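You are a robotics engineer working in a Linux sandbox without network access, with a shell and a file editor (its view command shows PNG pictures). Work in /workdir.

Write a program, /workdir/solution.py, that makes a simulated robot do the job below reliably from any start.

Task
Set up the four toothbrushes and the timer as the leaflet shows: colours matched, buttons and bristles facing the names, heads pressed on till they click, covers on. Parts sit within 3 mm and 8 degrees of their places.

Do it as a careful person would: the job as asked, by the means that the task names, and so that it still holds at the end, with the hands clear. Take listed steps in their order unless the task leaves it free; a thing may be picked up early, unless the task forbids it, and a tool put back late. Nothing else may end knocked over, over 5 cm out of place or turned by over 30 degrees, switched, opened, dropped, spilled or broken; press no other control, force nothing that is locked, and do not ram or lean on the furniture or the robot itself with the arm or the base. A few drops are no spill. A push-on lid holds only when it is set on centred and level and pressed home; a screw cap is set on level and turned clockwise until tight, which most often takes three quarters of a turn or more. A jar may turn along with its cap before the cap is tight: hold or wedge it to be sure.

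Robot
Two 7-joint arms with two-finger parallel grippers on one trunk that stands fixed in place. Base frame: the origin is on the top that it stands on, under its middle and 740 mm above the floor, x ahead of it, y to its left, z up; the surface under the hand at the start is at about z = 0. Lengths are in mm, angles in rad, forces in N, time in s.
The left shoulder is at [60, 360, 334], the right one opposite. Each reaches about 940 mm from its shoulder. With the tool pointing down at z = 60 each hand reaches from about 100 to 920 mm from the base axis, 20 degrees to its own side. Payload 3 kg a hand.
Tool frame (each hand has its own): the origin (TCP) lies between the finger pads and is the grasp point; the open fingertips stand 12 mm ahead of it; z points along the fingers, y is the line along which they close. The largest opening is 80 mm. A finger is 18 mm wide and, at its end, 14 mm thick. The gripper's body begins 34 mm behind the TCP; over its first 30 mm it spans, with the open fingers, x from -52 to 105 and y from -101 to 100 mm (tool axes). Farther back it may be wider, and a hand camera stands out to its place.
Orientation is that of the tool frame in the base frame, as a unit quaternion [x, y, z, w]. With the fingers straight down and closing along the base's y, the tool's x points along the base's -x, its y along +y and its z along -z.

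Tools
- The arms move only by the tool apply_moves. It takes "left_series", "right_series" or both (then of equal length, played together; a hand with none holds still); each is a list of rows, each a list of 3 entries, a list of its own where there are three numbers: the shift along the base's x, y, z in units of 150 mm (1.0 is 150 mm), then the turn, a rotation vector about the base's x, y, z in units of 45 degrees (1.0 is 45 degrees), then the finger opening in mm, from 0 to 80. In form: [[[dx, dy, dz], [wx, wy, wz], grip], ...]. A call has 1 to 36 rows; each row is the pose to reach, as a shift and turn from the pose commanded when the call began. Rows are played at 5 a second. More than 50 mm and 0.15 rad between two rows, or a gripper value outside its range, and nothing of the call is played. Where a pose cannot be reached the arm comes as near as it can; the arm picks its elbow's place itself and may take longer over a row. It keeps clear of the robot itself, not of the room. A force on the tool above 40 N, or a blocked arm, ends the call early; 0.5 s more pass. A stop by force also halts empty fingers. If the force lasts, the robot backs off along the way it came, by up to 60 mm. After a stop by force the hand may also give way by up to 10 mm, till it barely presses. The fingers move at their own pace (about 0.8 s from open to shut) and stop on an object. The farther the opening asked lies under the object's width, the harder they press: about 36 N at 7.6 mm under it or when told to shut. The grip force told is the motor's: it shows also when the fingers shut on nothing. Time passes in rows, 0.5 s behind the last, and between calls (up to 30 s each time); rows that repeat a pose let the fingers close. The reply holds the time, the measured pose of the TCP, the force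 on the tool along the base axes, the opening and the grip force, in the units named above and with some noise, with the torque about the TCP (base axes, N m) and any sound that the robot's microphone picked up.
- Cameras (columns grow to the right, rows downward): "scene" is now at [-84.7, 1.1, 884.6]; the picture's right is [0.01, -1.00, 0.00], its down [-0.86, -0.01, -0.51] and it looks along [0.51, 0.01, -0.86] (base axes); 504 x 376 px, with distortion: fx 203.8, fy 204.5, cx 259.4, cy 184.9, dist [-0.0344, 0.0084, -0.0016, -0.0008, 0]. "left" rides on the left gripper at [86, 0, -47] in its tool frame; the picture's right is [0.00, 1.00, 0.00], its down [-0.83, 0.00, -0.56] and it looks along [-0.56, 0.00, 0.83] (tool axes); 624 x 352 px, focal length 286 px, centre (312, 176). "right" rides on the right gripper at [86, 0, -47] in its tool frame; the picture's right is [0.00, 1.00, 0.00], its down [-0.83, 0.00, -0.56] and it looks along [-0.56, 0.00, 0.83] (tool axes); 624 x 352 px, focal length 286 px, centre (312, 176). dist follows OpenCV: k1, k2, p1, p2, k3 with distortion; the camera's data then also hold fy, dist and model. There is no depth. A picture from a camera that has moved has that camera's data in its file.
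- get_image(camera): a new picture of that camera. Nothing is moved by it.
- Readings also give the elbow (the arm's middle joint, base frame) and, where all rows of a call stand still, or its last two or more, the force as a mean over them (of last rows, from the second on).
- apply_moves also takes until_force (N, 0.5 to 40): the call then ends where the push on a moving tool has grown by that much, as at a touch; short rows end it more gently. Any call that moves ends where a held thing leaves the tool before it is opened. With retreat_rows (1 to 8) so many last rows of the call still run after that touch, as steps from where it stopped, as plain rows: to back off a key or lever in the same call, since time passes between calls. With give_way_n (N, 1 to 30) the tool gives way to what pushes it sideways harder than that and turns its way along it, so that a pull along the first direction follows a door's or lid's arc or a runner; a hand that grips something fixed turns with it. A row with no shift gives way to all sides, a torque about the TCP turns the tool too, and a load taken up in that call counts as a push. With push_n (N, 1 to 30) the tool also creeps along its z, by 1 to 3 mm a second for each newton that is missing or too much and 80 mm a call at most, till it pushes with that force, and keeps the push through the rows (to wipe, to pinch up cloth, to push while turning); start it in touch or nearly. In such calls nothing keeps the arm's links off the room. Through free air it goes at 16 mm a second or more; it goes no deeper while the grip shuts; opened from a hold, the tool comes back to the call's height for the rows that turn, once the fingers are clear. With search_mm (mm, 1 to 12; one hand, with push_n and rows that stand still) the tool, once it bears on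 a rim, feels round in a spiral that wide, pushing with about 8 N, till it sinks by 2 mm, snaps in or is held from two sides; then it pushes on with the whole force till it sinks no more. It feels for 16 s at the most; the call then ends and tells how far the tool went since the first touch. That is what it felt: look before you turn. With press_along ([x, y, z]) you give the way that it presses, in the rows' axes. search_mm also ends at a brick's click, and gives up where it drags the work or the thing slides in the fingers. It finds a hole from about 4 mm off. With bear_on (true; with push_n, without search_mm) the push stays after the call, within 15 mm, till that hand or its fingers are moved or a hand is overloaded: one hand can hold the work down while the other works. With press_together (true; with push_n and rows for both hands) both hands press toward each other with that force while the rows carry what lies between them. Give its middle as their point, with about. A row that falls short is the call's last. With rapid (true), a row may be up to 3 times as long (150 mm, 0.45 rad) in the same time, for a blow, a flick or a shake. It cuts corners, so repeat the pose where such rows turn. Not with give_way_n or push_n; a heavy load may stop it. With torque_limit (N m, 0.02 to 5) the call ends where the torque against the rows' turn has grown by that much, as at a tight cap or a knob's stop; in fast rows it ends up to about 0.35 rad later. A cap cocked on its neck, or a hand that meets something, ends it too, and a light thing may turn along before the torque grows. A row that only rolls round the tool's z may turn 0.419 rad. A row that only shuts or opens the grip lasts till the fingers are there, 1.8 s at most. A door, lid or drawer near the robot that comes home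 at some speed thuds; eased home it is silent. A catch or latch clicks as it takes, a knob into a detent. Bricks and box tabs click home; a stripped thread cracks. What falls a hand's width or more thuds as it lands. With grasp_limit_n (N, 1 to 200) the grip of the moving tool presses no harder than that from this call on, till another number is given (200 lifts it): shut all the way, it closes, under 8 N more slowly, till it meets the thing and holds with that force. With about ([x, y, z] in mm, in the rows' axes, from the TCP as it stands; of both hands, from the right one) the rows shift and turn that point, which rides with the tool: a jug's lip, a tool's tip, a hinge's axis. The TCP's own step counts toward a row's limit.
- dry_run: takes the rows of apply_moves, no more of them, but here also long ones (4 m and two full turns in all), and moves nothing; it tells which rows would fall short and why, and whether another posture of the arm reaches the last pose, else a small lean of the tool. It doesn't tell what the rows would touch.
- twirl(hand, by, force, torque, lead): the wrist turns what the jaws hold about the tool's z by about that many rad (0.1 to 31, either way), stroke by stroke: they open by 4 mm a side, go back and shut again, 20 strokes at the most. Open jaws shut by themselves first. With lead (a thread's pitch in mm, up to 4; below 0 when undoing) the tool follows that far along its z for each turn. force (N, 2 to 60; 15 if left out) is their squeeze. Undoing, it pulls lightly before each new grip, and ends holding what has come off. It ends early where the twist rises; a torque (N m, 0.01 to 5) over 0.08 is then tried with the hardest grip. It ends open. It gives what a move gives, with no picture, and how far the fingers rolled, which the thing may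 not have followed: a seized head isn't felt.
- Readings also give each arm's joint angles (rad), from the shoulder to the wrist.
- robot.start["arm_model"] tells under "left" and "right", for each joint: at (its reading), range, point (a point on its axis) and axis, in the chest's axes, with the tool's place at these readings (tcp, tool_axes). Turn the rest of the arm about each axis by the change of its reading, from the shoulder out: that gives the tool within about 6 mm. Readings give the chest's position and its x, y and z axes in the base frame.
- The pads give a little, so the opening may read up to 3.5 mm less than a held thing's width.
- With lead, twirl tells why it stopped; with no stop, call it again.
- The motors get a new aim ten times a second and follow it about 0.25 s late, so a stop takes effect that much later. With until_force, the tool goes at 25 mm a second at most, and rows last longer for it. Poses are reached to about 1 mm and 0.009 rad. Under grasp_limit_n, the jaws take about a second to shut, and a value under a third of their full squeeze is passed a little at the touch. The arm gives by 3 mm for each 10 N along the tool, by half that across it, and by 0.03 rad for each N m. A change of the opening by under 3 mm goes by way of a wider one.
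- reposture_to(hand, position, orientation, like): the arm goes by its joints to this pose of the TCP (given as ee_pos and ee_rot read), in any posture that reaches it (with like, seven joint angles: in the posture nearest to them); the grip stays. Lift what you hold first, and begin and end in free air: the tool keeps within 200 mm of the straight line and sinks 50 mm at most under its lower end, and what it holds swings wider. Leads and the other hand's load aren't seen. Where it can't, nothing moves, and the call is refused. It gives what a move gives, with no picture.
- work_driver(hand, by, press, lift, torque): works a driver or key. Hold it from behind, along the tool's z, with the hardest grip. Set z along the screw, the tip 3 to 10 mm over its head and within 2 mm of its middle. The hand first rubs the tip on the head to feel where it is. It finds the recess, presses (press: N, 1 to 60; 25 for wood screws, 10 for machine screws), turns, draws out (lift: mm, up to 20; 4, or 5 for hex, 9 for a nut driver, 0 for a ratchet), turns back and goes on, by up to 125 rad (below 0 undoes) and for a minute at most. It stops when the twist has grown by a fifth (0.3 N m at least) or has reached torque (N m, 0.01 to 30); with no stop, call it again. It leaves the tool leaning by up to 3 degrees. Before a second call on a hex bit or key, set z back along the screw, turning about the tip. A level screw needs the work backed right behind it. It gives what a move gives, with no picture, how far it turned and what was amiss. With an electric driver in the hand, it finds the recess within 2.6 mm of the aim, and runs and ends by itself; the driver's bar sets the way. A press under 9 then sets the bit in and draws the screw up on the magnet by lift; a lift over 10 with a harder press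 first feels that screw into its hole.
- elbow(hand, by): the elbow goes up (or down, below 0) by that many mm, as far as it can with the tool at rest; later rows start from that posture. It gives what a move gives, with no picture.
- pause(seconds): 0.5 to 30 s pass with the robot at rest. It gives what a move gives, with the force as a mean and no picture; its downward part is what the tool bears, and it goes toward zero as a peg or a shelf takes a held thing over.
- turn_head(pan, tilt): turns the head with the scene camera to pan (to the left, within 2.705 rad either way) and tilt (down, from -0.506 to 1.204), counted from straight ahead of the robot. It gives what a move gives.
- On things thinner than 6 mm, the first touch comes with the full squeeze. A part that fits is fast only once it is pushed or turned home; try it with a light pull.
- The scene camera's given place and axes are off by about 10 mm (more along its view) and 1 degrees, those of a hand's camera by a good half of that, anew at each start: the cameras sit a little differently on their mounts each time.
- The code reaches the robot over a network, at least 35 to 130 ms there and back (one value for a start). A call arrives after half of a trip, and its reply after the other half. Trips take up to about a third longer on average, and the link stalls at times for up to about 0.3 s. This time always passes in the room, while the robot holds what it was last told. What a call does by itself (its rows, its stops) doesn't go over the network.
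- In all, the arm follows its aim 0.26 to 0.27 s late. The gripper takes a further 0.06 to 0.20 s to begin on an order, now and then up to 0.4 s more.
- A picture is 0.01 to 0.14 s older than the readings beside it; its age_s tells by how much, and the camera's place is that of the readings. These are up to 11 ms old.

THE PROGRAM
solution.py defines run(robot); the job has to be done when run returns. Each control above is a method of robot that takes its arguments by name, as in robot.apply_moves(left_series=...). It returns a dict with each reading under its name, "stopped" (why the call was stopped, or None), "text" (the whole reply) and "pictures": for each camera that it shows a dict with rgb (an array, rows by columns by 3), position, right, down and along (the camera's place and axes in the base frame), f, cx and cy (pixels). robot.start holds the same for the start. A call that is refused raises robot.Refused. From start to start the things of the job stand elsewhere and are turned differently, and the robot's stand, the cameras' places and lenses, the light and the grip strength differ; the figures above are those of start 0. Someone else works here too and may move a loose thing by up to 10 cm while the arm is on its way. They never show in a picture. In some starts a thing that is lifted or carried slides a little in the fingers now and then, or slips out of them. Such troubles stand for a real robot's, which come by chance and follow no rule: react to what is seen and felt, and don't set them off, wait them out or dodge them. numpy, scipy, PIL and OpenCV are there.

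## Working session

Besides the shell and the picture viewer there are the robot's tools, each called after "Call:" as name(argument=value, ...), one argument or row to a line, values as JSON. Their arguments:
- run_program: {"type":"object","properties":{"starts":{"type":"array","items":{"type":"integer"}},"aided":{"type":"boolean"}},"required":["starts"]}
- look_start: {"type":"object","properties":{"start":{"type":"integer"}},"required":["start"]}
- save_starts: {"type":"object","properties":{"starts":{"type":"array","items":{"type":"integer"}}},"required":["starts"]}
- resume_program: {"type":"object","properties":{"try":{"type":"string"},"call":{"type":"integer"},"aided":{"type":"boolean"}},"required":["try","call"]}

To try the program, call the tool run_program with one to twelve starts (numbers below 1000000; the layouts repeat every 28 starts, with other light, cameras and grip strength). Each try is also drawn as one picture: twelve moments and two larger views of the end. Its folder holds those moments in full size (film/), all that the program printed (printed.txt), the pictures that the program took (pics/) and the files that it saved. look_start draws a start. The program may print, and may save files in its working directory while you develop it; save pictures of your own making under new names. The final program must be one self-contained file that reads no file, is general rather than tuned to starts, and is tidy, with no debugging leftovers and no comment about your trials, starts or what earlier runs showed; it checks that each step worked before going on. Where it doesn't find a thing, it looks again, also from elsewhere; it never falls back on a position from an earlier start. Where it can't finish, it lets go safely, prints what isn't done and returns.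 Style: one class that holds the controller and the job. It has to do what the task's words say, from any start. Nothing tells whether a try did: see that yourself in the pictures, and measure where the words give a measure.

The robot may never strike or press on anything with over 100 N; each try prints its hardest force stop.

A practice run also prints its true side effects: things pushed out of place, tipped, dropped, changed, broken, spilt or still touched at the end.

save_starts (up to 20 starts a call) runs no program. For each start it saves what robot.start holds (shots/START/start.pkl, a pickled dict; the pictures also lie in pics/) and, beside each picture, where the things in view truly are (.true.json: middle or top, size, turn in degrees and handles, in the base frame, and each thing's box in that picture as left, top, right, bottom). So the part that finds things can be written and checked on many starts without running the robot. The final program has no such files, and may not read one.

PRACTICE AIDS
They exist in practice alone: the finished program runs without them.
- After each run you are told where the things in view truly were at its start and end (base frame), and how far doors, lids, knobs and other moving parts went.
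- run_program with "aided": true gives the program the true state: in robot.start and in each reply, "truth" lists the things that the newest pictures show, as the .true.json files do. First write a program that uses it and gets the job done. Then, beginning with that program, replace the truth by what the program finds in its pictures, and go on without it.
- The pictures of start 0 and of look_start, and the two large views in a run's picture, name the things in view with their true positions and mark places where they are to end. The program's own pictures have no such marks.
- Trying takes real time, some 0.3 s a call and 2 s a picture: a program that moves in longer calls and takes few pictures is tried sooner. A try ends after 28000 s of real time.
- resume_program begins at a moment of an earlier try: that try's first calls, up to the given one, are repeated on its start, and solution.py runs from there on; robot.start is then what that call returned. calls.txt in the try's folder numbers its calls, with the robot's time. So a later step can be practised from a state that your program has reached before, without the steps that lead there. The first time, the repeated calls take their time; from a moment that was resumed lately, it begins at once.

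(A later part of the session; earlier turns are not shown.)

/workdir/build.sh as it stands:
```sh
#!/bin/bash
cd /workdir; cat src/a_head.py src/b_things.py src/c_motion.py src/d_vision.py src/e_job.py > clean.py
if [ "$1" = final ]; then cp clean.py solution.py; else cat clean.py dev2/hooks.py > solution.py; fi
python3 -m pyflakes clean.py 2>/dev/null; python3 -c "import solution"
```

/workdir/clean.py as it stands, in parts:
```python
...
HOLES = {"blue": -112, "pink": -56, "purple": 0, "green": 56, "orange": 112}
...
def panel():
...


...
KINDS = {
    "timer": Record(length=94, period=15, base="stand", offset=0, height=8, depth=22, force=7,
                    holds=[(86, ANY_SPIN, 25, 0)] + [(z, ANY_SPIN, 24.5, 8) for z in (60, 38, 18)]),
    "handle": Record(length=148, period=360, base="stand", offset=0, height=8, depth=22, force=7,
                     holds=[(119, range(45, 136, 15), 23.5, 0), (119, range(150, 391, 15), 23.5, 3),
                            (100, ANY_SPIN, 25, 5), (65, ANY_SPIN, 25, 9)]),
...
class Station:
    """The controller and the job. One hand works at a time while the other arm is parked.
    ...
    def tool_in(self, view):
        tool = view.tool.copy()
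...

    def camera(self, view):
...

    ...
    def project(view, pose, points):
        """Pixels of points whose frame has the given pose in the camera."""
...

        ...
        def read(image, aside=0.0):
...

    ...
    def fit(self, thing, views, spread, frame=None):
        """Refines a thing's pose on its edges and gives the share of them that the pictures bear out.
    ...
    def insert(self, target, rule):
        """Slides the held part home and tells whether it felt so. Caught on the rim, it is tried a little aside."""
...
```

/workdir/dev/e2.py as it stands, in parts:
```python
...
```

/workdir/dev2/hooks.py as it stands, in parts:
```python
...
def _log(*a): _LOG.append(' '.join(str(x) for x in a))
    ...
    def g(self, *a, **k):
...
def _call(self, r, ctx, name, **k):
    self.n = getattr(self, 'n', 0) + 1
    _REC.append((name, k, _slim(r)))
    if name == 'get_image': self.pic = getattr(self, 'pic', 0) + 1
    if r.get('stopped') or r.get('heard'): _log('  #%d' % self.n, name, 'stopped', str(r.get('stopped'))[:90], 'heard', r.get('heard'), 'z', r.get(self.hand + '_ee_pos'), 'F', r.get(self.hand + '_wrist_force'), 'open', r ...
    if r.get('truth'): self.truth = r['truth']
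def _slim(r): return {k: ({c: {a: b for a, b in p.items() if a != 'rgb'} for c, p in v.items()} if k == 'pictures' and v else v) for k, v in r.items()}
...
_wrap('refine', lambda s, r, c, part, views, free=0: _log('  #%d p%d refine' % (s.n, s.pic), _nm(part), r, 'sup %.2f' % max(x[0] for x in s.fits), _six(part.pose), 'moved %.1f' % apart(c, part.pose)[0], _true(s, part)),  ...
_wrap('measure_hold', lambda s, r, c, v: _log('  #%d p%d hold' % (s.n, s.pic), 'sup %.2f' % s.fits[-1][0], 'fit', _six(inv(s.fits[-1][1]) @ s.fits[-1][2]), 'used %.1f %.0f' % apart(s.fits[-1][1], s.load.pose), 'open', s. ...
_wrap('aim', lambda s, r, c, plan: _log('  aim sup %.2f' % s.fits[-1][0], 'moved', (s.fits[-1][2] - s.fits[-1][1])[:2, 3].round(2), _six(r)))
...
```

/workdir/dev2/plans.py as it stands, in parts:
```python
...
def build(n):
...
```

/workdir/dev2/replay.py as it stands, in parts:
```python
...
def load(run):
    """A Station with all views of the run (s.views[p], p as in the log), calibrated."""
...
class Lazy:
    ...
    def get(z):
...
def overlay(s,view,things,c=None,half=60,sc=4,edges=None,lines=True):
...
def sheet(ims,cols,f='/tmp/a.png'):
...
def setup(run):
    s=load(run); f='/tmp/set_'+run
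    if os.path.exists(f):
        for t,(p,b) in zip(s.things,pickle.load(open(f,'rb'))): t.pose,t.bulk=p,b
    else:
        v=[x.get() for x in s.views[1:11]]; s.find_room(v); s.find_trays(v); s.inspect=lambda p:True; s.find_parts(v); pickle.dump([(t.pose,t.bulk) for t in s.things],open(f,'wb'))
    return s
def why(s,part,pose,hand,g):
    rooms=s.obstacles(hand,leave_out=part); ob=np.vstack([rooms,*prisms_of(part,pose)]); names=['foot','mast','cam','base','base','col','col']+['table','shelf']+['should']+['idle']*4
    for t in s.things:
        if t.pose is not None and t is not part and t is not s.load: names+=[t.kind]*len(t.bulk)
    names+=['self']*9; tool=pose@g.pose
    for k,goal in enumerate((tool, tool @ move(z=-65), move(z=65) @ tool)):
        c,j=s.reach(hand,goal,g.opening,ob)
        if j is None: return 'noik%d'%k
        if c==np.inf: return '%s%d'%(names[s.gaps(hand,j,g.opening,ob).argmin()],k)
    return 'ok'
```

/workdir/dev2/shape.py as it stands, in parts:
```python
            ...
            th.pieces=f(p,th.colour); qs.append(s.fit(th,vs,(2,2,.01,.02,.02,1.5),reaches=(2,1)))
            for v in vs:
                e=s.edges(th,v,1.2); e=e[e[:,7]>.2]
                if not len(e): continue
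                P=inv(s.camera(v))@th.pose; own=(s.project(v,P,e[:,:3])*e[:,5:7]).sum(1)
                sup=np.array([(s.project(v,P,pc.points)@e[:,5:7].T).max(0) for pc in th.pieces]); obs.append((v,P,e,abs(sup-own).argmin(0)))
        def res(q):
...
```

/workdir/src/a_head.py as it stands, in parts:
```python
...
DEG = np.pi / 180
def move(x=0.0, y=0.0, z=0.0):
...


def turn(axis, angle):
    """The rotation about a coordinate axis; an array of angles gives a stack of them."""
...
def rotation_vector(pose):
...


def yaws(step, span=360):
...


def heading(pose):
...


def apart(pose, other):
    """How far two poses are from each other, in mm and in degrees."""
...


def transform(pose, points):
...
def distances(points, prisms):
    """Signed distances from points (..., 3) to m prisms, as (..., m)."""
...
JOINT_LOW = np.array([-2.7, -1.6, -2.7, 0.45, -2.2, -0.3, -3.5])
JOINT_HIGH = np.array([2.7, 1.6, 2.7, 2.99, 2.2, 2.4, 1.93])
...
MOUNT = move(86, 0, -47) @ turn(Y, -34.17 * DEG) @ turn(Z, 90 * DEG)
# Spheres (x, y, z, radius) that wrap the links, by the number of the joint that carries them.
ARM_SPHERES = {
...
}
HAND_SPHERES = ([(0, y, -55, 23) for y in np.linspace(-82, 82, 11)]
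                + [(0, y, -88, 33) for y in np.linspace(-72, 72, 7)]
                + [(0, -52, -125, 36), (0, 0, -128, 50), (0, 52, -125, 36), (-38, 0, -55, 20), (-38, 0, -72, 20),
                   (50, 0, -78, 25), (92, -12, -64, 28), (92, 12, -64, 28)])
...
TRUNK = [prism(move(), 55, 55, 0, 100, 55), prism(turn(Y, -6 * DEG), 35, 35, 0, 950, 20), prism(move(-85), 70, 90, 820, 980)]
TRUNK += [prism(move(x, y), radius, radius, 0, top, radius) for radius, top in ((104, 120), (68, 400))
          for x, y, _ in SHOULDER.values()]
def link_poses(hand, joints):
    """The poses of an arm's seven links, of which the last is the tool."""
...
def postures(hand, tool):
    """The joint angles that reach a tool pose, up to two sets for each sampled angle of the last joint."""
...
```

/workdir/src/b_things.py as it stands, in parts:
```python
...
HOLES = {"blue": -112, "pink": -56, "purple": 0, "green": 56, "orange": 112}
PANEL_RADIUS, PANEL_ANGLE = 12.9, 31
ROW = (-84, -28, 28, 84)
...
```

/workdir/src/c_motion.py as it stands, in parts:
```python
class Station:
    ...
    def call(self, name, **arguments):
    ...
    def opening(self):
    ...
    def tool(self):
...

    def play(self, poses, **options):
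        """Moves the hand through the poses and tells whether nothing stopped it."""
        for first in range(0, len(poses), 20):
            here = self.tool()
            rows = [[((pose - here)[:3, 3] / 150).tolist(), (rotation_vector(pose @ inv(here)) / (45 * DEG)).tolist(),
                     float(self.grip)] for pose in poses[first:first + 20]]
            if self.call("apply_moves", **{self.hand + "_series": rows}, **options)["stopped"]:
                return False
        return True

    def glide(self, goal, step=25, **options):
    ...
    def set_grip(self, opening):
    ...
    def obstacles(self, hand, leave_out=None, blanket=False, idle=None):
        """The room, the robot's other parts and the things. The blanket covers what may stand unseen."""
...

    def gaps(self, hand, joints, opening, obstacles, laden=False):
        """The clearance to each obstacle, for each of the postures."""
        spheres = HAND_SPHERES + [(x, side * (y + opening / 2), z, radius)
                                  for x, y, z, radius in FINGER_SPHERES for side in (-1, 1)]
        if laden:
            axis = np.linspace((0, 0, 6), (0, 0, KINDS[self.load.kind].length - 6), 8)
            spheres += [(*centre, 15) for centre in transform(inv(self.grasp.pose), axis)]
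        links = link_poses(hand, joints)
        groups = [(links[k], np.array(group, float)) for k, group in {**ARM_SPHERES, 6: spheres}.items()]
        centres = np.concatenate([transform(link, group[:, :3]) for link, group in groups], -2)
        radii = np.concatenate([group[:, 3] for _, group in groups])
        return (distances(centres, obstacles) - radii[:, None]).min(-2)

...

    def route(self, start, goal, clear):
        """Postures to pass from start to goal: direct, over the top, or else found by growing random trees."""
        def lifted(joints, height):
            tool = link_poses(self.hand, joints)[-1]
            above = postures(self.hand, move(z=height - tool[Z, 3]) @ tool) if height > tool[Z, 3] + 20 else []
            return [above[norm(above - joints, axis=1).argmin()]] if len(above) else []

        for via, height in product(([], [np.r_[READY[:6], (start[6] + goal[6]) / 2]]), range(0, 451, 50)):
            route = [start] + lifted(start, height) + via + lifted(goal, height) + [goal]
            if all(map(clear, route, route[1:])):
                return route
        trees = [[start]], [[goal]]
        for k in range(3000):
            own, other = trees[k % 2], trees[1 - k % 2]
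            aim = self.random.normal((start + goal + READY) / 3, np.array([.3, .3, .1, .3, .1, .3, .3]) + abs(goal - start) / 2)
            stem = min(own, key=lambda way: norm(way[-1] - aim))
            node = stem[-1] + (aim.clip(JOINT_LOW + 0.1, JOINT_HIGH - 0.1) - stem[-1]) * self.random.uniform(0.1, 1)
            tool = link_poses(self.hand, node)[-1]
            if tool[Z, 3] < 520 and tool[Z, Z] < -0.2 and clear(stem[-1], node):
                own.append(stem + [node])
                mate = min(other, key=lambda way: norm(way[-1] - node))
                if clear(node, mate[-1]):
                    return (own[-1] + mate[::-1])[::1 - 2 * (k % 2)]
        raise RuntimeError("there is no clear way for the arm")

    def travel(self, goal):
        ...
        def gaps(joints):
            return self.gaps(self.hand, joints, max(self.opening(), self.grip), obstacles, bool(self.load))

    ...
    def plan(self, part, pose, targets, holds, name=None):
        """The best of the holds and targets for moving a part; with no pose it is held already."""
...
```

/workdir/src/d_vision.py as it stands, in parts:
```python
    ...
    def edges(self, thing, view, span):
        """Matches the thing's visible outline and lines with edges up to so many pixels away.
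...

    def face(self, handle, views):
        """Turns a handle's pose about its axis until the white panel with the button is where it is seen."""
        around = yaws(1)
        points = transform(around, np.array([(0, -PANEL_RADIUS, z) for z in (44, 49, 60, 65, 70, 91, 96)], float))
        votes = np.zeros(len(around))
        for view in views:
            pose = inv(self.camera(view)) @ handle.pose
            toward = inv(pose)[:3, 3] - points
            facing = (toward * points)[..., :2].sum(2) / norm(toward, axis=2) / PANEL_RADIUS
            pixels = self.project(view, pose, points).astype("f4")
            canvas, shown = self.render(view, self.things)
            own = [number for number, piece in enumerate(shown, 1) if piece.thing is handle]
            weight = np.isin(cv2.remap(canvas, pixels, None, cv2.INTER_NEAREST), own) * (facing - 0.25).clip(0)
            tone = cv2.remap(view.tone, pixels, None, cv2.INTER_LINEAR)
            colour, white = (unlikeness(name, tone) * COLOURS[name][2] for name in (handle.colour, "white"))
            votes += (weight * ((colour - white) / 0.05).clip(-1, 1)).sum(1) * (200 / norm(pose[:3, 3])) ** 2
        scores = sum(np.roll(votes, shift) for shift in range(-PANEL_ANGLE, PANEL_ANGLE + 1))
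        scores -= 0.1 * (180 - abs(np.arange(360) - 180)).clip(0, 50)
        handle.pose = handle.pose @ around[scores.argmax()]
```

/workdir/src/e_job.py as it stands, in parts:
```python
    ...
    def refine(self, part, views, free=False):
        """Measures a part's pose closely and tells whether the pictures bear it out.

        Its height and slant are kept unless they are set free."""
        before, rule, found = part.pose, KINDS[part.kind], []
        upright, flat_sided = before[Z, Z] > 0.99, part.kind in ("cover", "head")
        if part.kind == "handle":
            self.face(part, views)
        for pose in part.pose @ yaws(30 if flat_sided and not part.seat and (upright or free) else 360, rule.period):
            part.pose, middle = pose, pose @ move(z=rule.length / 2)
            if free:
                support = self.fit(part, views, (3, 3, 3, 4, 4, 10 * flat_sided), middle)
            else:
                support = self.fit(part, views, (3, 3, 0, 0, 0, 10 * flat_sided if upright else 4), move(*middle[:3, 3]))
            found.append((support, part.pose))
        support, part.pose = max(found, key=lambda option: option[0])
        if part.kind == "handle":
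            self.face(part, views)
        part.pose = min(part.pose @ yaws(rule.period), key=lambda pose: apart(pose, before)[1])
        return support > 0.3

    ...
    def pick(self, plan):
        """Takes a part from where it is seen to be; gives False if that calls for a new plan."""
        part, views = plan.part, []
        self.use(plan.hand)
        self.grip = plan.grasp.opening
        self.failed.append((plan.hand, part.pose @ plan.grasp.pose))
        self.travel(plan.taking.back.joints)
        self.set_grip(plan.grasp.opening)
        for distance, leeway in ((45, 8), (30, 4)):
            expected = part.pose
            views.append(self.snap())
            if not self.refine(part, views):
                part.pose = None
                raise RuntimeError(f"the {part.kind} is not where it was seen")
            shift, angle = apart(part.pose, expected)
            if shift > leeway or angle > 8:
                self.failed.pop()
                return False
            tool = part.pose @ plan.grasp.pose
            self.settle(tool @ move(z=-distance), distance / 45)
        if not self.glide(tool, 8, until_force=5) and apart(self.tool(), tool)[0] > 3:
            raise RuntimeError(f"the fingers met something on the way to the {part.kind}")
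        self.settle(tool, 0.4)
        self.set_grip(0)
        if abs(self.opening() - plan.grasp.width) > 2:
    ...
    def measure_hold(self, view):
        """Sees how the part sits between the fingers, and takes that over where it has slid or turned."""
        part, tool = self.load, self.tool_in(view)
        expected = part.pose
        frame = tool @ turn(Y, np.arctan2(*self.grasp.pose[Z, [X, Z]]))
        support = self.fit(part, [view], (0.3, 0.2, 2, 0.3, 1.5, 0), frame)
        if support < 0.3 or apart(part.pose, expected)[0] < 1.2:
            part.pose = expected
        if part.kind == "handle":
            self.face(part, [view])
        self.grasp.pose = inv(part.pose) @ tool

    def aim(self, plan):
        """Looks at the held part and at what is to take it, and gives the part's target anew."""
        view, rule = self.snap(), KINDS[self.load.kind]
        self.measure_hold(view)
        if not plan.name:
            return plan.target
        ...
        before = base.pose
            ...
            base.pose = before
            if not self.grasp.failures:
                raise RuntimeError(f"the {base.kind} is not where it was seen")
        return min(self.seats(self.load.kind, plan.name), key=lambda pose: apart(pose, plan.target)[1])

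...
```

```bash
cd /workdir; python3 - <<'E'
p='src/c_motion.py'; s=open(p).read()
old=s[s.index('    def gaps(self, hand, joints'):s.index('    def route(')]
new='''    def gaps(self, links, opening, obstacles, laden=False):
        """The clearance to each obstacle, for the poses of an arm's links or for a tool pose alone."""
        spheres = HAND_SPHERES + [(x, side * (y + opening / 2), z, radius)
                                  for x, y, z, radius in FINGER_SPHERES for side in (-1, 1)]
        if laden:
            axis = np.linspace((0, 0, 6), (0, 0, KINDS[self.load.kind].length - 6), 8)
            spheres += [(*centre, 15) for centre in transform(inv(self.grasp.pose), axis)]
        groups = [(link, np.array(group)) for link, group in zip(links[::-1], [spheres, *ARM_SPHERES[::-1]])]
        centres = np.concatenate([transform(link, group[:, :3]) for link, group in groups], -2)
        radii = np.concatenate([group[:, 3] for _, group in groups])
        return (distances(centres, obstacles) - radii[:, None]).min(-2)

    def reach(self, hand, tool, opening, obstacles, least=1, laden=False, near=None):
        """How awkward and tight it is to take a tool pose (inf if impossible), and the posture for it."""
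        if self.gaps([tool], opening, obstacles, laden).min() < least:
            return np.inf, None
        joints = postures(hand, tool)
        if near is not None:
            joints = joints[norm(joints - near, axis=1) < 1.3]
        if not len(joints):
            return np.inf, None
        slack = np.minimum(joints - JOINT_LOW, JOINT_HIGH - joints)
        costs = (660 - link_poses(hand, joints)[3][:, Z, 3]) / 70 + 60 * (np.maximum(0.18 - slack, 0) ** 2).sum(1)
        costs += 0.6 * joints[:, 2] ** 2 + 0.5 * joints[:, 4] ** 2 + (0 if near is None else 2 * norm(joints - near, axis=1) ** 2)
        order = costs.argsort()[:(costs < costs.min() + 5).sum()]
        order = order[::1 + len(order) // 14]
        gap = self.gaps(link_poses(hand, joints[order]), opening, obstacles, laden).min(1)
        costs = np.where(gap > least, costs[order] + (np.maximum(least + 8 - gap, 0) / 4) ** 2, np.inf)
        return costs.min(), joints[order[costs.argmin()]]

'''
s=s.replace(old,new)
s=s.replace("return self.gaps(self.hand, joints, max(self.opening(), self.grip), obstacles, bool(self.load))","return self.gaps(link_poses(self.hand, joints), max(self.opening(), self.grip), obstacles, bool(self.load))")
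open(p,'w').write(s)
p='src/a_head.py'; s=open(p).read()
old=s[s.index("# Spheres (x, y"):s.index("HAND_SPHERES = (")]
new='''# Spheres (x, y, z, radius) that wrap the third to the sixth link, the hand and a finger.
ARM_SPHERES = [[(30, 0, 250, 75), (82, -40, 316, 68), (82, 40, 316, 68)],
               [(-50, 0, 60, 72), (-82, 0, 125, 70), (-82, 0, 195, 72)],
               [(0, side * y, z, 62) for side in (-1, 1) for y, z in ((50, -120), (60, -55), (70, 0))],
               [(-30, 0, 0, 65), (-88, 0, -15, 60), (-88, 0, 40, 56)]]
'''
s=s.replace(old,new); open(p,'w').write(s)
p='dev2/replay.py'; s=open(p).read()
s=s.replace('''        if j is None: return 'noik%d'%k
        if c==np.inf: return '%s%d'%(names[s.gaps(hand,j,g.opening,ob).argmin()],k)''','''        if not len(postures(hand,goal)): return 'noik%d'%k
        if c==np.inf: return '%s%d'%(names[s.gaps([goal] if j is None else link_poses(hand,j),g.opening,ob).argmin()],k)''')
open(p,'w').write(s)
E
./build.sh; cat > /tmp/t.py <<'E'
import sys; sys.path.insert(0,'/workdir/dev2')
from plans import *
s=build(1); part=s.parts[0]
q=np.array([ 0.82,1.04,0.59,1.42,-0.51,0.89,1.08]); ob=s.obstacles('left',leave_out=part)
print(s.gaps(link_poses('left',q),35,ob)[:15].round())
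T=link_poses('left',q)[-1]
J=postures('left',T); print(np.c_[J,s.gaps(link_poses('left',J),35,ob).min(1),link_poses('left',J)[3][:,Z,3]][::3].round(2))
E
cd dev2; python3 /tmp/t.py; cd ..; ./pl 1 3
```

```text
[239. 159. 358. 268.  -1.  91.  35.  22. 203.  19. 102. 269. 265. 149.  51.]
[[  2.     1.37  -1.13   1.36   1.34   1.29   0.29 -63.63 364.29]
 [  1.77   1.08  -0.68   1.39   0.87   1.02   0.41 -48.39 426.46]
 [  1.58   0.98  -0.4    1.41   0.58   0.91   0.52 -26.89 448.09]
 [  1.41   0.93  -0.17   1.43   0.34   0.85   0.64 -16.09 457.52]
 [  1.24   0.92   0.04   1.44   0.11   0.82   0.76  -3.8  459.7 ]
 [  1.08   0.94   0.24   1.44  -0.11   0.82   0.88  -1.49 456.11]
 [  0.93   0.98   0.44   1.43  -0.33   0.85   0.99  -1.49 446.66]
 [  0.78   1.06   0.64   1.42  -0.57   0.91   1.11  -1.49 429.65]
 [  0.64   1.2    0.89   1.39  -0.86   1.02   1.23  -1.49 399.91]
 [  0.48   1.51   1.28   1.36  -1.32   1.28   1.34  -1.49 330.48]]
1 col17> 
  FAIL timer purple [ 219. -304.   27.]noik0:238,head0:215,base0:18,tray0:16 / head0:327,tray0:58,table0:42,noik0:39 / self0:352,ok:287,stand0:148,noik0:129 / ok:336,self0:330,stand0:168,noik0:155
3 col22 39s
```

```bash
cd /workdir; sed -i 's/((104, 120), (68, 400))/((100, 125), (70, 400))/' src/a_head.py; ./build.sh; ./pl 1 14 3 22 0 2 4 8 9 12
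```

```text
1 col17> til21> tir18 66s
3 col22 37s
9 her4> 55s
14 cor19 cor20> 44s
```

```bash
cd /workdir; grep -rl dry_run dev dev2 runs/*/calls.txt runs/*/*.py 2>/dev/null | head; grep -rh -i "dry" runs/*/printed.txt runs/*/calls.txt 2>/dev/null | cut -c1-300 | head -8; python3 - <<'E'
import pickle
st,rec=pickle.load(open('/workdir/runs/020_start14/rec.pkl','rb'))
r=rec[753][2]; print({k:v for k,v in r.items() if k not in('text','truth','pictures')}); print(r['text'][-400:])
E
```

```text
dev/e2.py
runs/005_start0/calls.txt
runs/005_start0/solution.py
30 36.8 s dry_run
{'stopped': None, 't': 1014.1, 'left_ee_pos': [202.2, 360.0, 521.1], 'left_ee_rot': [0.001, 1.0, 0.0, 0.001], 'left_wrist_force': [-0.1, -0.6, -0.9], 'left_ft_torque': [0.05, 0.01, 0.0], 'left_opening': 31.4, 'left_grip_force': 0.1, 'left_joint angles': [0.0, -1.25, 0.0, 2.45, 0.0, 1.941, -0.002], 'left_elbow': [-212.3, 360.0, 508.3], 'right_ee_pos': [207.4, -453.1, 50.3], 'right_ee_rot': [0.968, 0.216, -0.126, 0.029], 'right_wrist_force': [0.0, 0.7, -0.2], 'right_ft_torque': [-0.01, 0.02, 0.04], 'right_opening': 30.7, 'right_grip_force': 0.1, 'right_joint angles': [-0.4, 0.319, 0.312, 2.822, 2.372, -0.332, 0.237], 'right_elbow': [231.6, -401.3, 608.8], 'right hand out of reach, approached as far as the arm can': "row 1 (row 1: the arm would meet the robot's body; short by 4.0 mm and 0.0 rad)", "right joints allow a turn about the tool's z of": [1.92, 0.0], 'chest position': [-0.1, -0.0, 334.2], 'chest axes': [[1.0, 0.0, 0.0], [0.0, 1.0, 0.0], [0.0, 0.0, 1.0]], 'head pan, tilt': [-0.077, 1.121]}
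12, 2.822, 2.372, -0.332, 0.237]
right_elbow: [231.6, -401.3, 608.8]
right hand out of reach, approached as far as the arm can: row 1 (row 1: the arm would meet the robot's body; short by 4.0 mm and 0.0 rad)
right joints allow a turn about the tool's z of: [1.92, 0.0]
chest position: [-0.1, -0.0, 334.2]
chest axes: [[1.0, 0.0, 0.0], [0.0, 1.0, 0.0], [0.0, 0.0, 1.0]]
head pan, tilt: [-0.077, 1.121]
```

```bash
cd /workdir; grep -n -A3 dry_run dev/e2.py | cut -c1-200; grep -n -i -B1 -A3 "row\|reach" runs/005_start0/printed.txt | cut -c1-250 | head -30
```

```text
16:    print(robot.dry_run(right_series=[[[-1.5,0,0],[0,0,0],26],[[-2,0.8,-1],[0,0,0],26],[[-2.5,0.8,-1],[0,0,0],26]]))
17-    b.go('right',[420,-330,330])
18-    b.camto('left',[380,100,350],rz(-130)@ry(-10)@DOWN); b.pic('left','post')
16-right t 36.6 pos [ 419.9 -130.1  330.1] err [-0.1 -0.1  0.1] rot [0.11 0.   0.  ] F [0.3, 0.4, -0.1] T [-0.02, 0.01, 0.0] open 26.0 0.1 q [0.318, -0.372, 0.236, 2.457, 0.099, 1.049, 0.487]
17:{'stopped': None, 'text': "right hand would fall short: row 3 (row 3: the arm would meet the robot's body; short by 54.0 mm and 0.0 rad; no clear posture reaches the last pose from here; it does with the tool turned by [0.0, 0.524, 0.0] rad about 
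18-right t 38.3 pos [ 419.5 -330.7  328.6] err [-0.5 -0.7 -1.4] rot [0.23 0.   0.11] F [1.1, 0.0, 0.1] T [-0.02, -0.01, -0.04] open 26.0 0.1 q [0.164, -0.585, -0.079, 2.642, -0.042, 1.082, 0.115]
19-left t 40.5 pos [320.1  28.1 317.8] err [-0.2 -0.8 -0.8] rot [ 0.08  0.04 -0.12] F [0.5, 1.2, -0.9] T [-0.02, -0.02, -0.02] open 79.8 0.0 q [0.923, -0.379, -0.075, 2.517, 0.175, 0.984, -1.511]
```

```bash
cd /workdir; cat > dev2/yaw.py <<'E'
from replay import *
import re
def cases(run):
    s=setup(run); out=[]; n0=0
    H={p.colour:p for p in s.parts if p.kind=='handle'}; cur=None; seated={}; step=None
    for l in s.log:
        w=l.split()
        if w and w[0]=='STEP': step=w[1:3]
        m=re.match(r'\s+#\d+ p(\d+) (refine handle:(\w+)|hold)',l)
        if not m or step is None: continue
        p=int(m[1]); col=m[3]
        if not col:
            if step[0]!='handle': continue
            col=step[1]
        tr=s.views[p].truth or []
        T={c:t for c in H for t in tr if t['name'].startswith(c+' toothbrush handle') and 'centre' in t}
        if col not in T: continue
        t=T[col]
        kind='hold' if not m[3] else 'review' if step[0]!='handle' else 'put' if abs(t['centre'][2]-82)<1.5 else 'pick'
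        ps={'hold':[p],'review':list(range(p-3,p+1)),'put':[p-1,p],'pick':[p-1,p]}[kind]
        if kind=='pick' and not(out and out[-1][1]=='pick' and out[-1][3][-1]==p-1): ps=[p]
        poses={c:move(*t['centre'])@turn(Z,t['yaw']*DEG)@move(z=-74) for c,t in T.items()}
        out.append((run,kind,col,ps,poses))
    return s,H,out
if __name__=='__main__':
    data=[]
    for run in sys.argv[1:]:
        s,H,out=cases(run)
        for c in out:
            vs=[s.views[p].get() for p in c[3]]
            data.append((c,[Record(**{**vars(v),'image':v.image.astype('u1'),'tone':v.tone.astype('f2')}) for v in vs],s.mounts,list(s.slants)))
    pickle.dump(data,open('/tmp/yaw.pkl','wb')); print(len(data))
E
cd dev2; time python3 yaw.py 020_start0 020_start1 020_start12 020_start14 020_start18 020_start19 020_start22 020_start3 2>&1 | tail -3; ls -la /tmp/yaw.pkl
```

```text
-rw-r--r-- 1 agent agent 411351850 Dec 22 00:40 /tmp/yaw.pkl
real	7m18.336s
user	8m11.566s
sys	0m40.513s
```

```bash
cd /workdir/dev2; cat > yaw2.py <<'E'
from replay import *
data=pickle.load(open('/tmp/yaw.pkl','rb'))
def prep(d):
    (run,kind,col,ps,poses),vs,mounts,sl=d
    s=Station(Record(start={})); s.mounts,s.slants=mounts,sl
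    for w in s.walls: w.pose=None
    for p in s.parts:
        if p.kind=='handle': p.pose=poses.get(p.colour)
        if p.kind=='handle' and p.colour==col: part=p
    vs=[Record(**{**vars(v),'image':v.image.astype('f4'),'tone':v.tone.astype('f4')}) for v in vs]
    return s,part,vs
if __name__=='__main__':
    from collections import Counter
    print(Counter(d[0][1] for d in data)); ims=[]
    for d in [d for d in data if d[0][0]=='020_start0' and d[0][2] in('blue','green')]:
        s,part,vs=prep(d)
        if d[0][1]=='pick' and len(vs)==1: continue
        for v in vs[-2:] if d[0][1]!='hold' else vs:
            if len(ims)<12: ims.append(overlay(s,v,[part],half=70,sc=2.6,lines=False)); 
            else: break
            pose=inv(s.camera(v))@part.pose; c=s.project(v,pose,np.array([[0,0,74]]))[0]; x0,y0=int(c[0])-70,int(c[1])-70
            q=(s.project(v,pose,panel()[:,:3])-[x0,y0]+.5)*2.6; q=364-q; dr=ImageDraw.Draw(ims[-1])
            for a in q: dr.ellipse([*(a-1),*(a+1)],fill=(255,0,0))
            dr.text((3,3),d[0][1],fill=(255,255,0))
    sheet(ims,4)
E
python3 yaw2.py
```

```text
Traceback (most recent call last):
  File "/workdir/dev2/yaw2.py", line 2, in <module>
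    data=pickle.load(open('/tmp/yaw.pkl','rb'))
EOFError: Ran out of input
```

View /tmp/a.png

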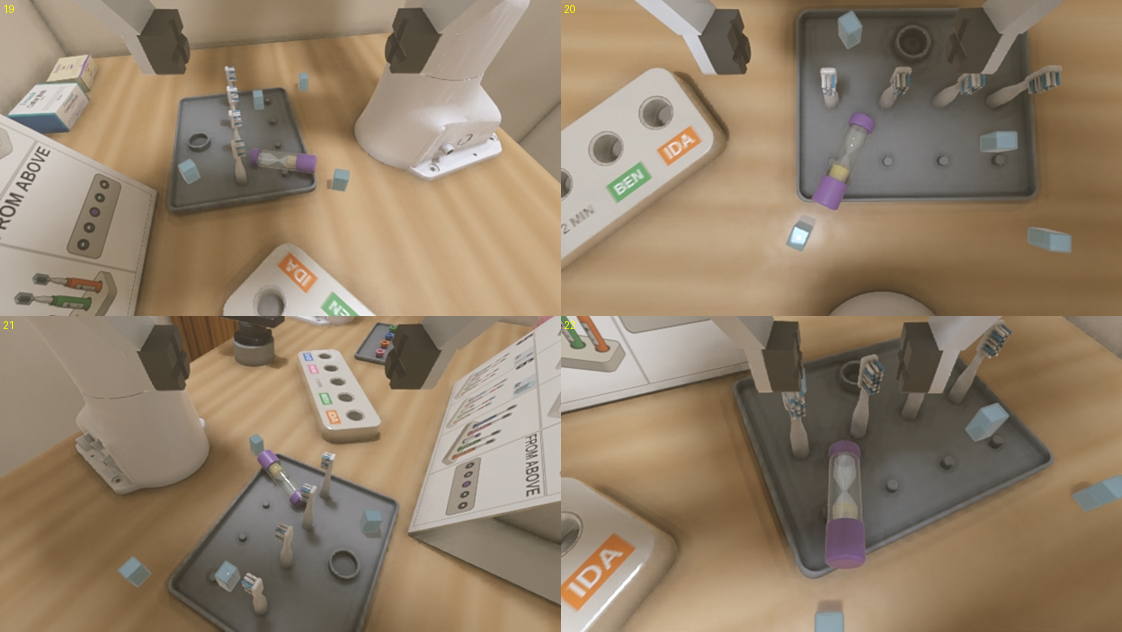

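```bash
cd /workdir/dev2; rm /tmp/yaw.pkl; df -h /tmp | tail -1; free -m | head -2; python3 - <<'E'
s=open('yaw.py').read()
s=s.replace("s=setup(run)","s=load(run)")
s=s[:s.index("if __name__")]+'''if __name__=='__main__':
    data=[]
    for run in sys.argv[1:]:
        s,H,out=cases(run)
        for c in out:
            vs=[]
            for p in c[3]:
                L=s.views[p]; v=L.get(); vs.append(dict(f=L.f,cast=np.median(s.casts[v.hand] or [0],0),**{k:x for k,x in vars(v).items() if k not in('image','tone')})); L.v=None
            data.append((c,vs,s.mounts,list(s.slants)))
    pickle.dump(data,open('/tmp/yaw.pkl','wb')); print(len(data))
'''
open('yaw.py','w').write(s)
s=open('yaw2.py').read()
s=s.replace("    vs=[Record(**{**vars(v),'image':v.image.astype('f4'),'tone':v.tone.astype('f4')}) for v in vs]","""    out=[]
    for v in vs:
        image=np.array(Image.open(v['f']).convert('RGB')).astype('f4'); logs=np.log(cv2.GaussianBlur(image,(0,0),.7)+8)
        tone=np.dstack([logs[...,:2]-logs[...,1:]-v['cast'],0*logs[...,0]]).astype('f4'); out.append(Record(**v,image=image,tone=tone))
    vs=out""")
open('yaw2.py','w').write(s)
E
time python3 yaw.py 020_start0 020_start1 020_start12 020_start14 020_start18 020_start19 020_start22 020_start3 2>&1 | tail -3; python3 yaw2.py
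```

```text
/dev/vda        252G  2.4G   79G   3% /
               total        used        free      shared  buff/cache   available
Mem:            3987         368        3537          13         300        3618
218
Counter({'hold': 75, 'pick': 64, 'put': 47, 'review': 32})
real	0m23.120s
user	0m20.681s
sys	0m2.103s
```

View /tmp/a.png

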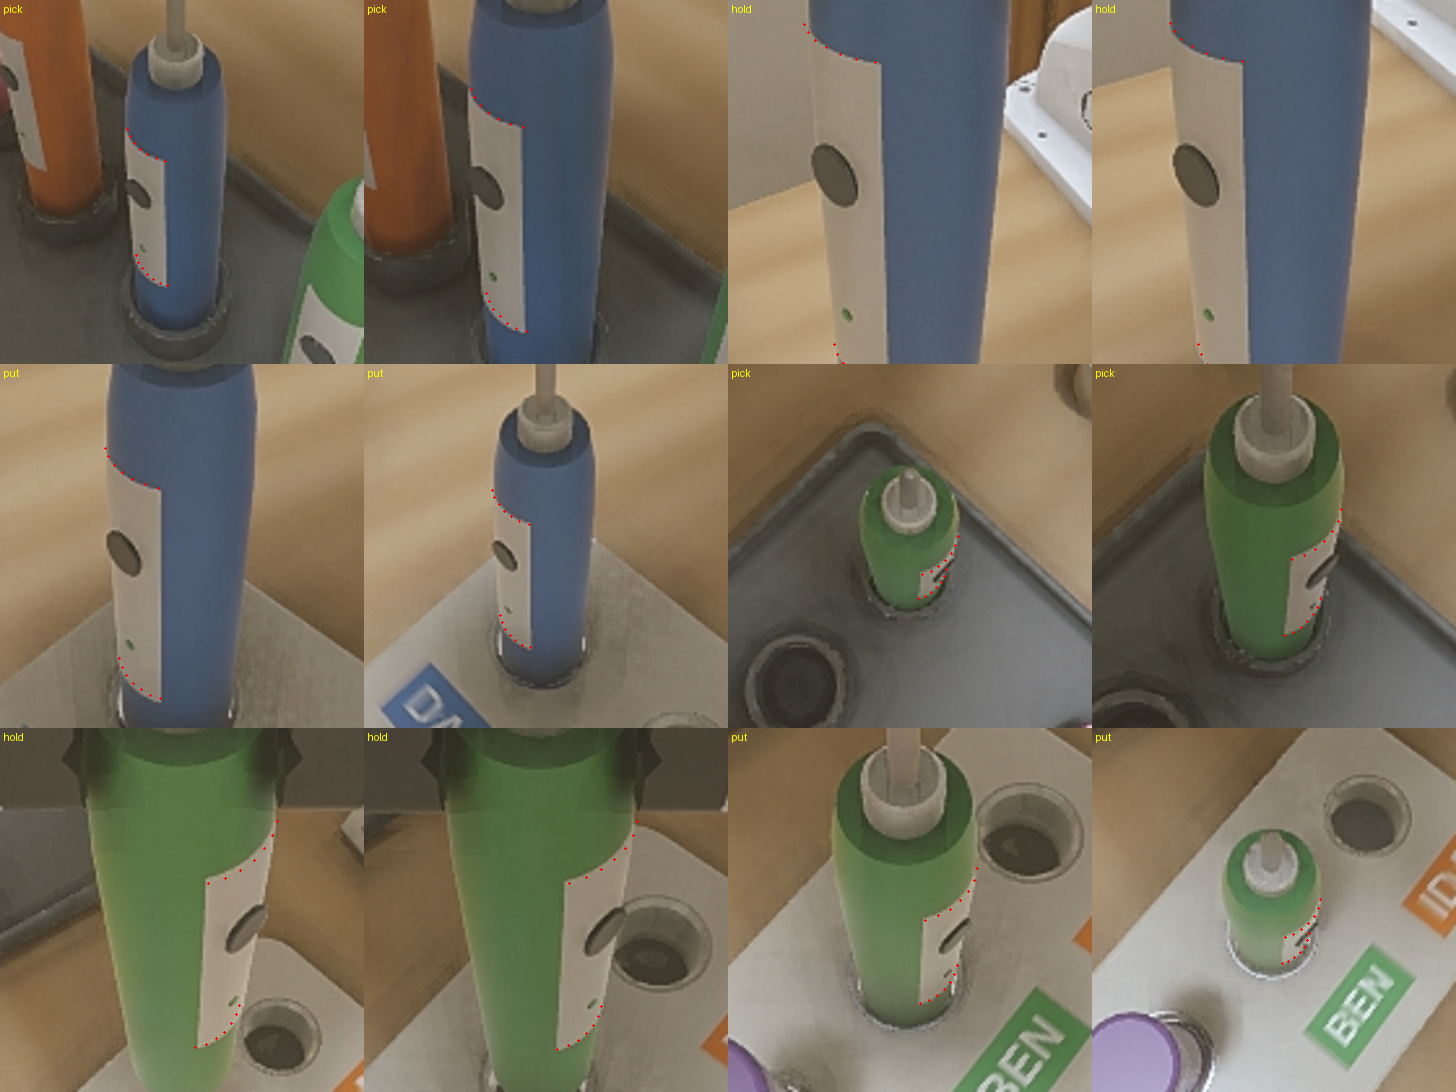

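```bash
cd /workdir/dev2; cat > yaw3.py <<'E'
from yaw2 import *
from collections import defaultdict
M.PANEL_ANGLE=float(sys.argv[1]); M.PANEL_RADIUS=float(sys.argv[2])
rng=np.random.default_rng(1); R=defaultdict(list)
for d in data:
    s,part,vs=prep(d); true=part.pose; kind=d[0][1]
    if kind=='hold':
        if abs(true[2,3]-4)<1: continue
        frame=s.tool_in(vs[0])
    e=rng.uniform(-5,5); part.pose=true@move(*rng.normal(size=2)*(.2 if kind=='hold' else .7))@turn(Z,e*DEG)
    if kind=='hold': sup=s.fit(part,vs,(.5,.5,1,.5,.5,4),part.pose@move(z=110))
    else: sup=s.fit(part,vs,(3,3,0,0,0,4),part.pose@move(z=74))
    err=six(inv(true)@part.pose)[5]; cam=inv(true)@s.camera(vs[-1]); az=np.arctan2(cam[0,3],-cam[1,3])/DEG
    R[kind].append((err,az,e,sup,list(HOLES).index(d[0][2])))
for k,v in R.items():
    v=np.array(v); print(k,len(v),'mean %.2f sd %.2f'%(v[:,0].mean(),v[:,0].std()),'sign-corr %.2f'%np.median(v[:,0]*np.sign(v[:,1])),'worst',[tuple(np.round(x,1).tolist()) for x in v[np.argsort(-abs(v[:,0]))[:4]][:,[0,1,2,4]]])
E
(python3 yaw3.py 31 12.9 > /tmp/o1 & python3 yaw3.py 32.5 12.9 > /tmp/o2; wait; cat /tmp/o1 /tmp/o2)
```

```text
pick 64 mean 0.07 sd 1.88 sign-corr 0.87 worst [(-6.3, -31.4, -4.8, 1.0), (-4.5, -44.9, -3.3, 0.0), (-4.4, 16.9, -3.9, 3.0), (4.3, -47.7, 4.5, 4.0)]
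hold 75 mean -0.02 sd 1.34 sign-corr 1.28 worst [(2.5, 35.5, -2.3, 0.0), (-2.4, -12.2, -0.7, 3.0), (2.3, 22.9, 2.1, 4.0), (2.3, 16.7, 1.7, 3.0)]
put 47 mean -0.09 sd 1.28 sign-corr 0.99 worst [(-4.2, 48.5, -4.8, 0.0), (2.3, 34.4, -3.6, 0.0), (2.2, 21.6, 4.1, 0.0), (-2.0, -26.6, -3.4, 1.0)]
review 32 mean -0.01 sd 1.14 sign-corr -0.06 worst [(-2.5, 68.4, -2.4, 4.0), (-2.2, -157.2, -1.1, 4.0), (-2.0, 83.4, -4.1, 3.0), (1.9, -52.9, -4.4, 0.0)]
pick 64 mean 0.26 sd 1.72 sign-corr -0.19 worst [(-6.3, -31.4, -4.8, 1.0), (-4.5, -44.9, -3.3, 0.0), (-4.4, 16.9, -3.9, 3.0), (4.3, -47.7, 4.5, 4.0)]
hold 75 mean 0.24 sd 0.46 sign-corr -0.13 worst [(1.2, -46.9, 0.3, 3.0), (-1.1, -12.2, -0.7, 3.0), (1.1, -46.5, 1.4, 3.0), (1.0, -46.3, 0.6, 1.0)]
put 47 mean -0.10 sd 0.88 sign-corr -0.37 worst [(-4.2, 48.5, -4.8, 0.0), (-1.4, 48.9, -0.8, 4.0), (1.3, -47.5, 4.6, 4.0), (-1.3, 43.1, 1.7, 4.0)]
review 32 mean 0.10 sd 0.75 sign-corr -0.09 worst [(1.6, 68.5, 1.4, 3.0), (1.5, 78.0, 3.4, 1.0), (-1.3, 161.7, -2.3, 0.0), (-1.3, 68.4, -2.4, 4.0)]
```

```bash
cd /workdir; python3 - <<'E'
def sub(p,a,b):
    s=open(p).read(); assert s.count(a)==1,(p,a); open(p,'w').write(s.replace(a,b))
sub('src/b_things.py','12.9, 31','12.9, 32.3')
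sub('src/d_vision.py','''        """Turns a handle's pose about its axis until the white panel with the button is where it is seen."""''','''        """Turns a handle's pose about its axis if the white panel with the button is seen well off its place."""''')
sub('src/d_vision.py','''        scores = sum(np.roll(votes, shift) for shift in range(-PANEL_ANGLE, PANEL_ANGLE + 1))
        scores -= 0.1 * (180 - abs(np.arange(360) - 180)).clip(0, 50)
        handle.pose = handle.pose @ around[scores.argmax()]''','''        change = 180 - abs(np.arange(360) - 180)
        scores = sum(np.roll(votes, shift) for shift in np.flatnonzero(change < PANEL_ANGLE)) - 0.1 * change.clip(0, 50)
        if change[scores.argmax()] > 6:
            handle.pose = handle.pose @ around[scores.argmax()]''')
s=open('src/e_job.py').read()
old=s[s.index("        before, rule, found = part.pose"):s.index("        part.pose = min(part.pose @ yaws(rule.period)")]
sub('src/e_job.py',old,'''        before, rule, found = part.pose, KINDS[part.kind], []
        upright, spin = before[Z, Z] > 0.99, {"handle": 4, "head": 10, "cover": 10}.get(part.kind, 0)
        spread = (3, 3, 3, 4, 4, spin) if free else (3, 3, 0, 0, 0, spin if upright else 4)
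        for pose in before @ yaws(30 if spin > 4 and not part.seat and (upright or free) else 360, rule.period):
            part.pose = pose
            for _ in range(2 if part.kind == "handle" else 1):
                self.face(part, views)
                middle = part.pose @ move(z=rule.length / 2)
                support = self.fit(part, views, spread, middle if free else move(*middle[:3, 3]))
            found.append((support, part.pose))
        support, part.pose = max(found, key=lambda option: option[0])
''')
sub('src/d_vision.py','''    def face(self, handle, views):
        """Turns a handle's pose about its axis if the white panel with the button is seen well off its place."""
''','''    def face(self, handle, views):
        """Turns a handle's pose about its axis if the white panel with the button is seen well off its place."""
        if handle.kind != "handle":
            return
''')
s=open('src/e_job.py').read()
old=s[s.index("        expected = part.pose\n        frame = tool"):s.index("        self.grasp.pose = inv(part.pose) @ tool\n")]
sub('src/e_job.py',old,'''        expected = part.pose
        frame = tool @ turn(Y, np.arctan2(*self.grasp.pose[Z, [X, Z]]))
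        self.face(part, [view])
        if self.fit(part, [view], (0.3, 0.2, 2, 0.3, 1.5, 4 * (part.kind == "handle")), frame) < 0.3:
            part.pose = expected
        elif apart(part.pose, expected)[0] < 1.2:
            part.pose = expected @ turn(Z, heading(inv(expected) @ part.pose))
''')
sub('src/e_job.py','''            if not self.grasp.failures:
                raise RuntimeError(f"the {base.kind} is not''','''            if len(self.edges(base, view, 2)) > 30 and not self.grasp.failures:
                raise RuntimeError(f"the {base.kind} is not''')
sub('src/c_motion.py','''    def play(self, poses, **options):
        """Moves the hand through the poses and tells whether nothing stopped it."""
        for first in range(0, len(poses), 20):
            here = self.tool()
            rows = [[((pose - here)[:3, 3] / 150).tolist(), (rotation_vector(pose @ inv(here)) / (45 * DEG)).tolist(),
                     float(self.grip)] for pose in poses[first:first + 20]]
            if self.call("apply_moves", **{self.hand + "_series": rows}, **options)["stopped"]:
                return False
        return True
''','''    def series(self, poses):
        here = self.tool()
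        return {self.hand + "_series": [[((pose - here)[:3, 3] / 150).tolist(),
                                         (rotation_vector(pose @ inv(here)) / (45 * DEG)).tolist(),
                                         float(self.grip)] for pose in poses]}

    def play(self, poses, **options):
        """Moves the hand through the poses and tells whether nothing stopped it."""
        return not any(self.call("apply_moves", **self.series(poses[first:first + 20]), **options)["stopped"]
                       for first in range(0, len(poses), 20))
''')
sub('src/e_job.py','''        self.set_grip(plan.grasp.opening)
        for distance, leeway''','''        self.set_grip(plan.grasp.opening)
        if "short by" in self.call("dry_run", **self.series([part.pose @ plan.grasp.pose]))["text"]:
            return False
        for distance, leeway''')
sub('dev2/hooks.py',"    if r.get('truth'): self.truth","    if name == 'dry_run' and 'short' in r['text']: _log('  dry', r['text'][:140])\n    if r.get('truth'): self.truth")
sub('dev2/hooks.py',"'used %.1f %.0f' % apart","'used %.1f %.1f' % apart")
E
./build.sh; cd dev2; cat > yaw4.py <<'E'
from yaw2 import *
from collections import defaultdict
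rng=np.random.default_rng(int(sys.argv[1])); R=defaultdict(list)
for d in data[int(sys.argv[1])::2]:
    s,part,vs=prep(d); true=part.pose; kind=d[0][1]
    e=rng.uniform(-5,5) if rng.random()<.7 else rng.uniform(-30,30); part.pose=true@move(*rng.normal(size=2)*(.2 if kind=='hold' else 1))@turn(Z,e*DEG)
    if kind=='hold':
        s.load=part; s.grasp=Record(pose=inv(part.pose)@s.tool_in(vs[0])); s.measure_hold(vs[0])
    else: s.refine(part,vs)
    err=six(inv(true)@part.pose); R[kind].append((err[5],e,norm(err[:3])))
for k,v in R.items():
    v=np.array(v); print(k,len(v),'mean %.2f sd %.2f pos %.2f max %.2f'%(v[:,0].mean(),v[:,0].std(),v[:,2].mean(),v[:,2].max()),'worst',[tuple(np.round(x,1).tolist()) for x in v[np.argsort(-abs(v[:,0]))[:4]]])
E
(python3 yaw4.py 0 > /tmp/o1 & python3 yaw4.py 1 > /tmp/o2; wait; cat /tmp/o1 /tmp/o2)
```

```text
pick 32 mean 4.35 sd 10.64 pos 0.34 max 0.71 worst [(28.5, 29.8, 0.2), (27.3, 28.1, 0.0), (24.7, 24.1, 0.1), (22.3, 22.9, 0.4)]
hold 38 mean 0.27 sd 0.48 pos 0.63 max 1.62 worst [(1.2, 3.7, 0.4), (1.0, 2.5, 1.2), (0.9, -4.9, 0.1), (0.9, -1.2, 0.2)]
put 23 mean 0.09 sd 0.57 pos 0.43 max 0.74 worst [(1.3, 3.7, 0.4), (-1.2, 3.3, 0.5), (-1.0, 3.0, 0.2), (0.9, -3.0, 0.1)]
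review 16 mean 0.15 sd 0.83 pos 0.43 max 0.68 worst [(1.6, 3.9, 0.3), (-1.4, 2.3, 0.6), (-1.2, 16.5, 0.2), (1.0, -1.8, 0.4)]
pick 32 mean 2.42 sd 9.20 pos 0.38 max 0.77 worst [(28.6, 27.7, 0.5), (26.6, 27.8, 0.1), (21.9, 21.7, 0.3), (19.3, 17.8, 0.6)]
hold 37 mean 0.16 sd 0.42 pos 0.59 max 2.34 worst [(1.2, 7.8, 0.3), (1.0, 2.8, 0.4), (0.9, 0.4, 0.3), (0.7, -0.3, 0.2)]
put 24 mean -1.76 sd 6.77 pos 0.45 max 0.80 worst [(-33.5, -13.1, 0.5), (-6.6, -9.5, 0.3), (-1.1, 3.2, 0.4), (1.1, 3.5, 0.6)]
review 16 mean -5.20 sd 20.57 pos 0.39 max 0.72 worst [(-84.8, 4.7, 0.3), (1.4, 0.6, 0.4), (1.3, 3.5, 0.4), (-1.0, 1.9, 0.5)]
```

```bash
cd /workdir/dev2; cat > yaw5.py <<'E'
from yaw2 import *
ims=[]
for d in data:
    if d[0][1] not in('put','review'): continue
    s,part,vs=prep(d); true=part.pose; bad=[]
    for e in (-12,0,5,12):
        part.pose=true@turn(Z,e*DEG); s.face(part,vs); err=six(inv(true)@part.pose)[5]
        if abs(err)>13 or abs(err)>6.5 and e==0: bad.append((e,round(err)))
    if bad:
        print(d[0][:4],bad); part.pose=true
        if len(ims)<10: ims+=[overlay(s,v,[part],half=50,sc=2.5,lines=False) for v in vs]
sheet(ims,6)
E
python3 yaw5.py
```

```text
('020_start0', 'review', 'orange', [54, 55, 56, 57]) [(0, 8)]
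```

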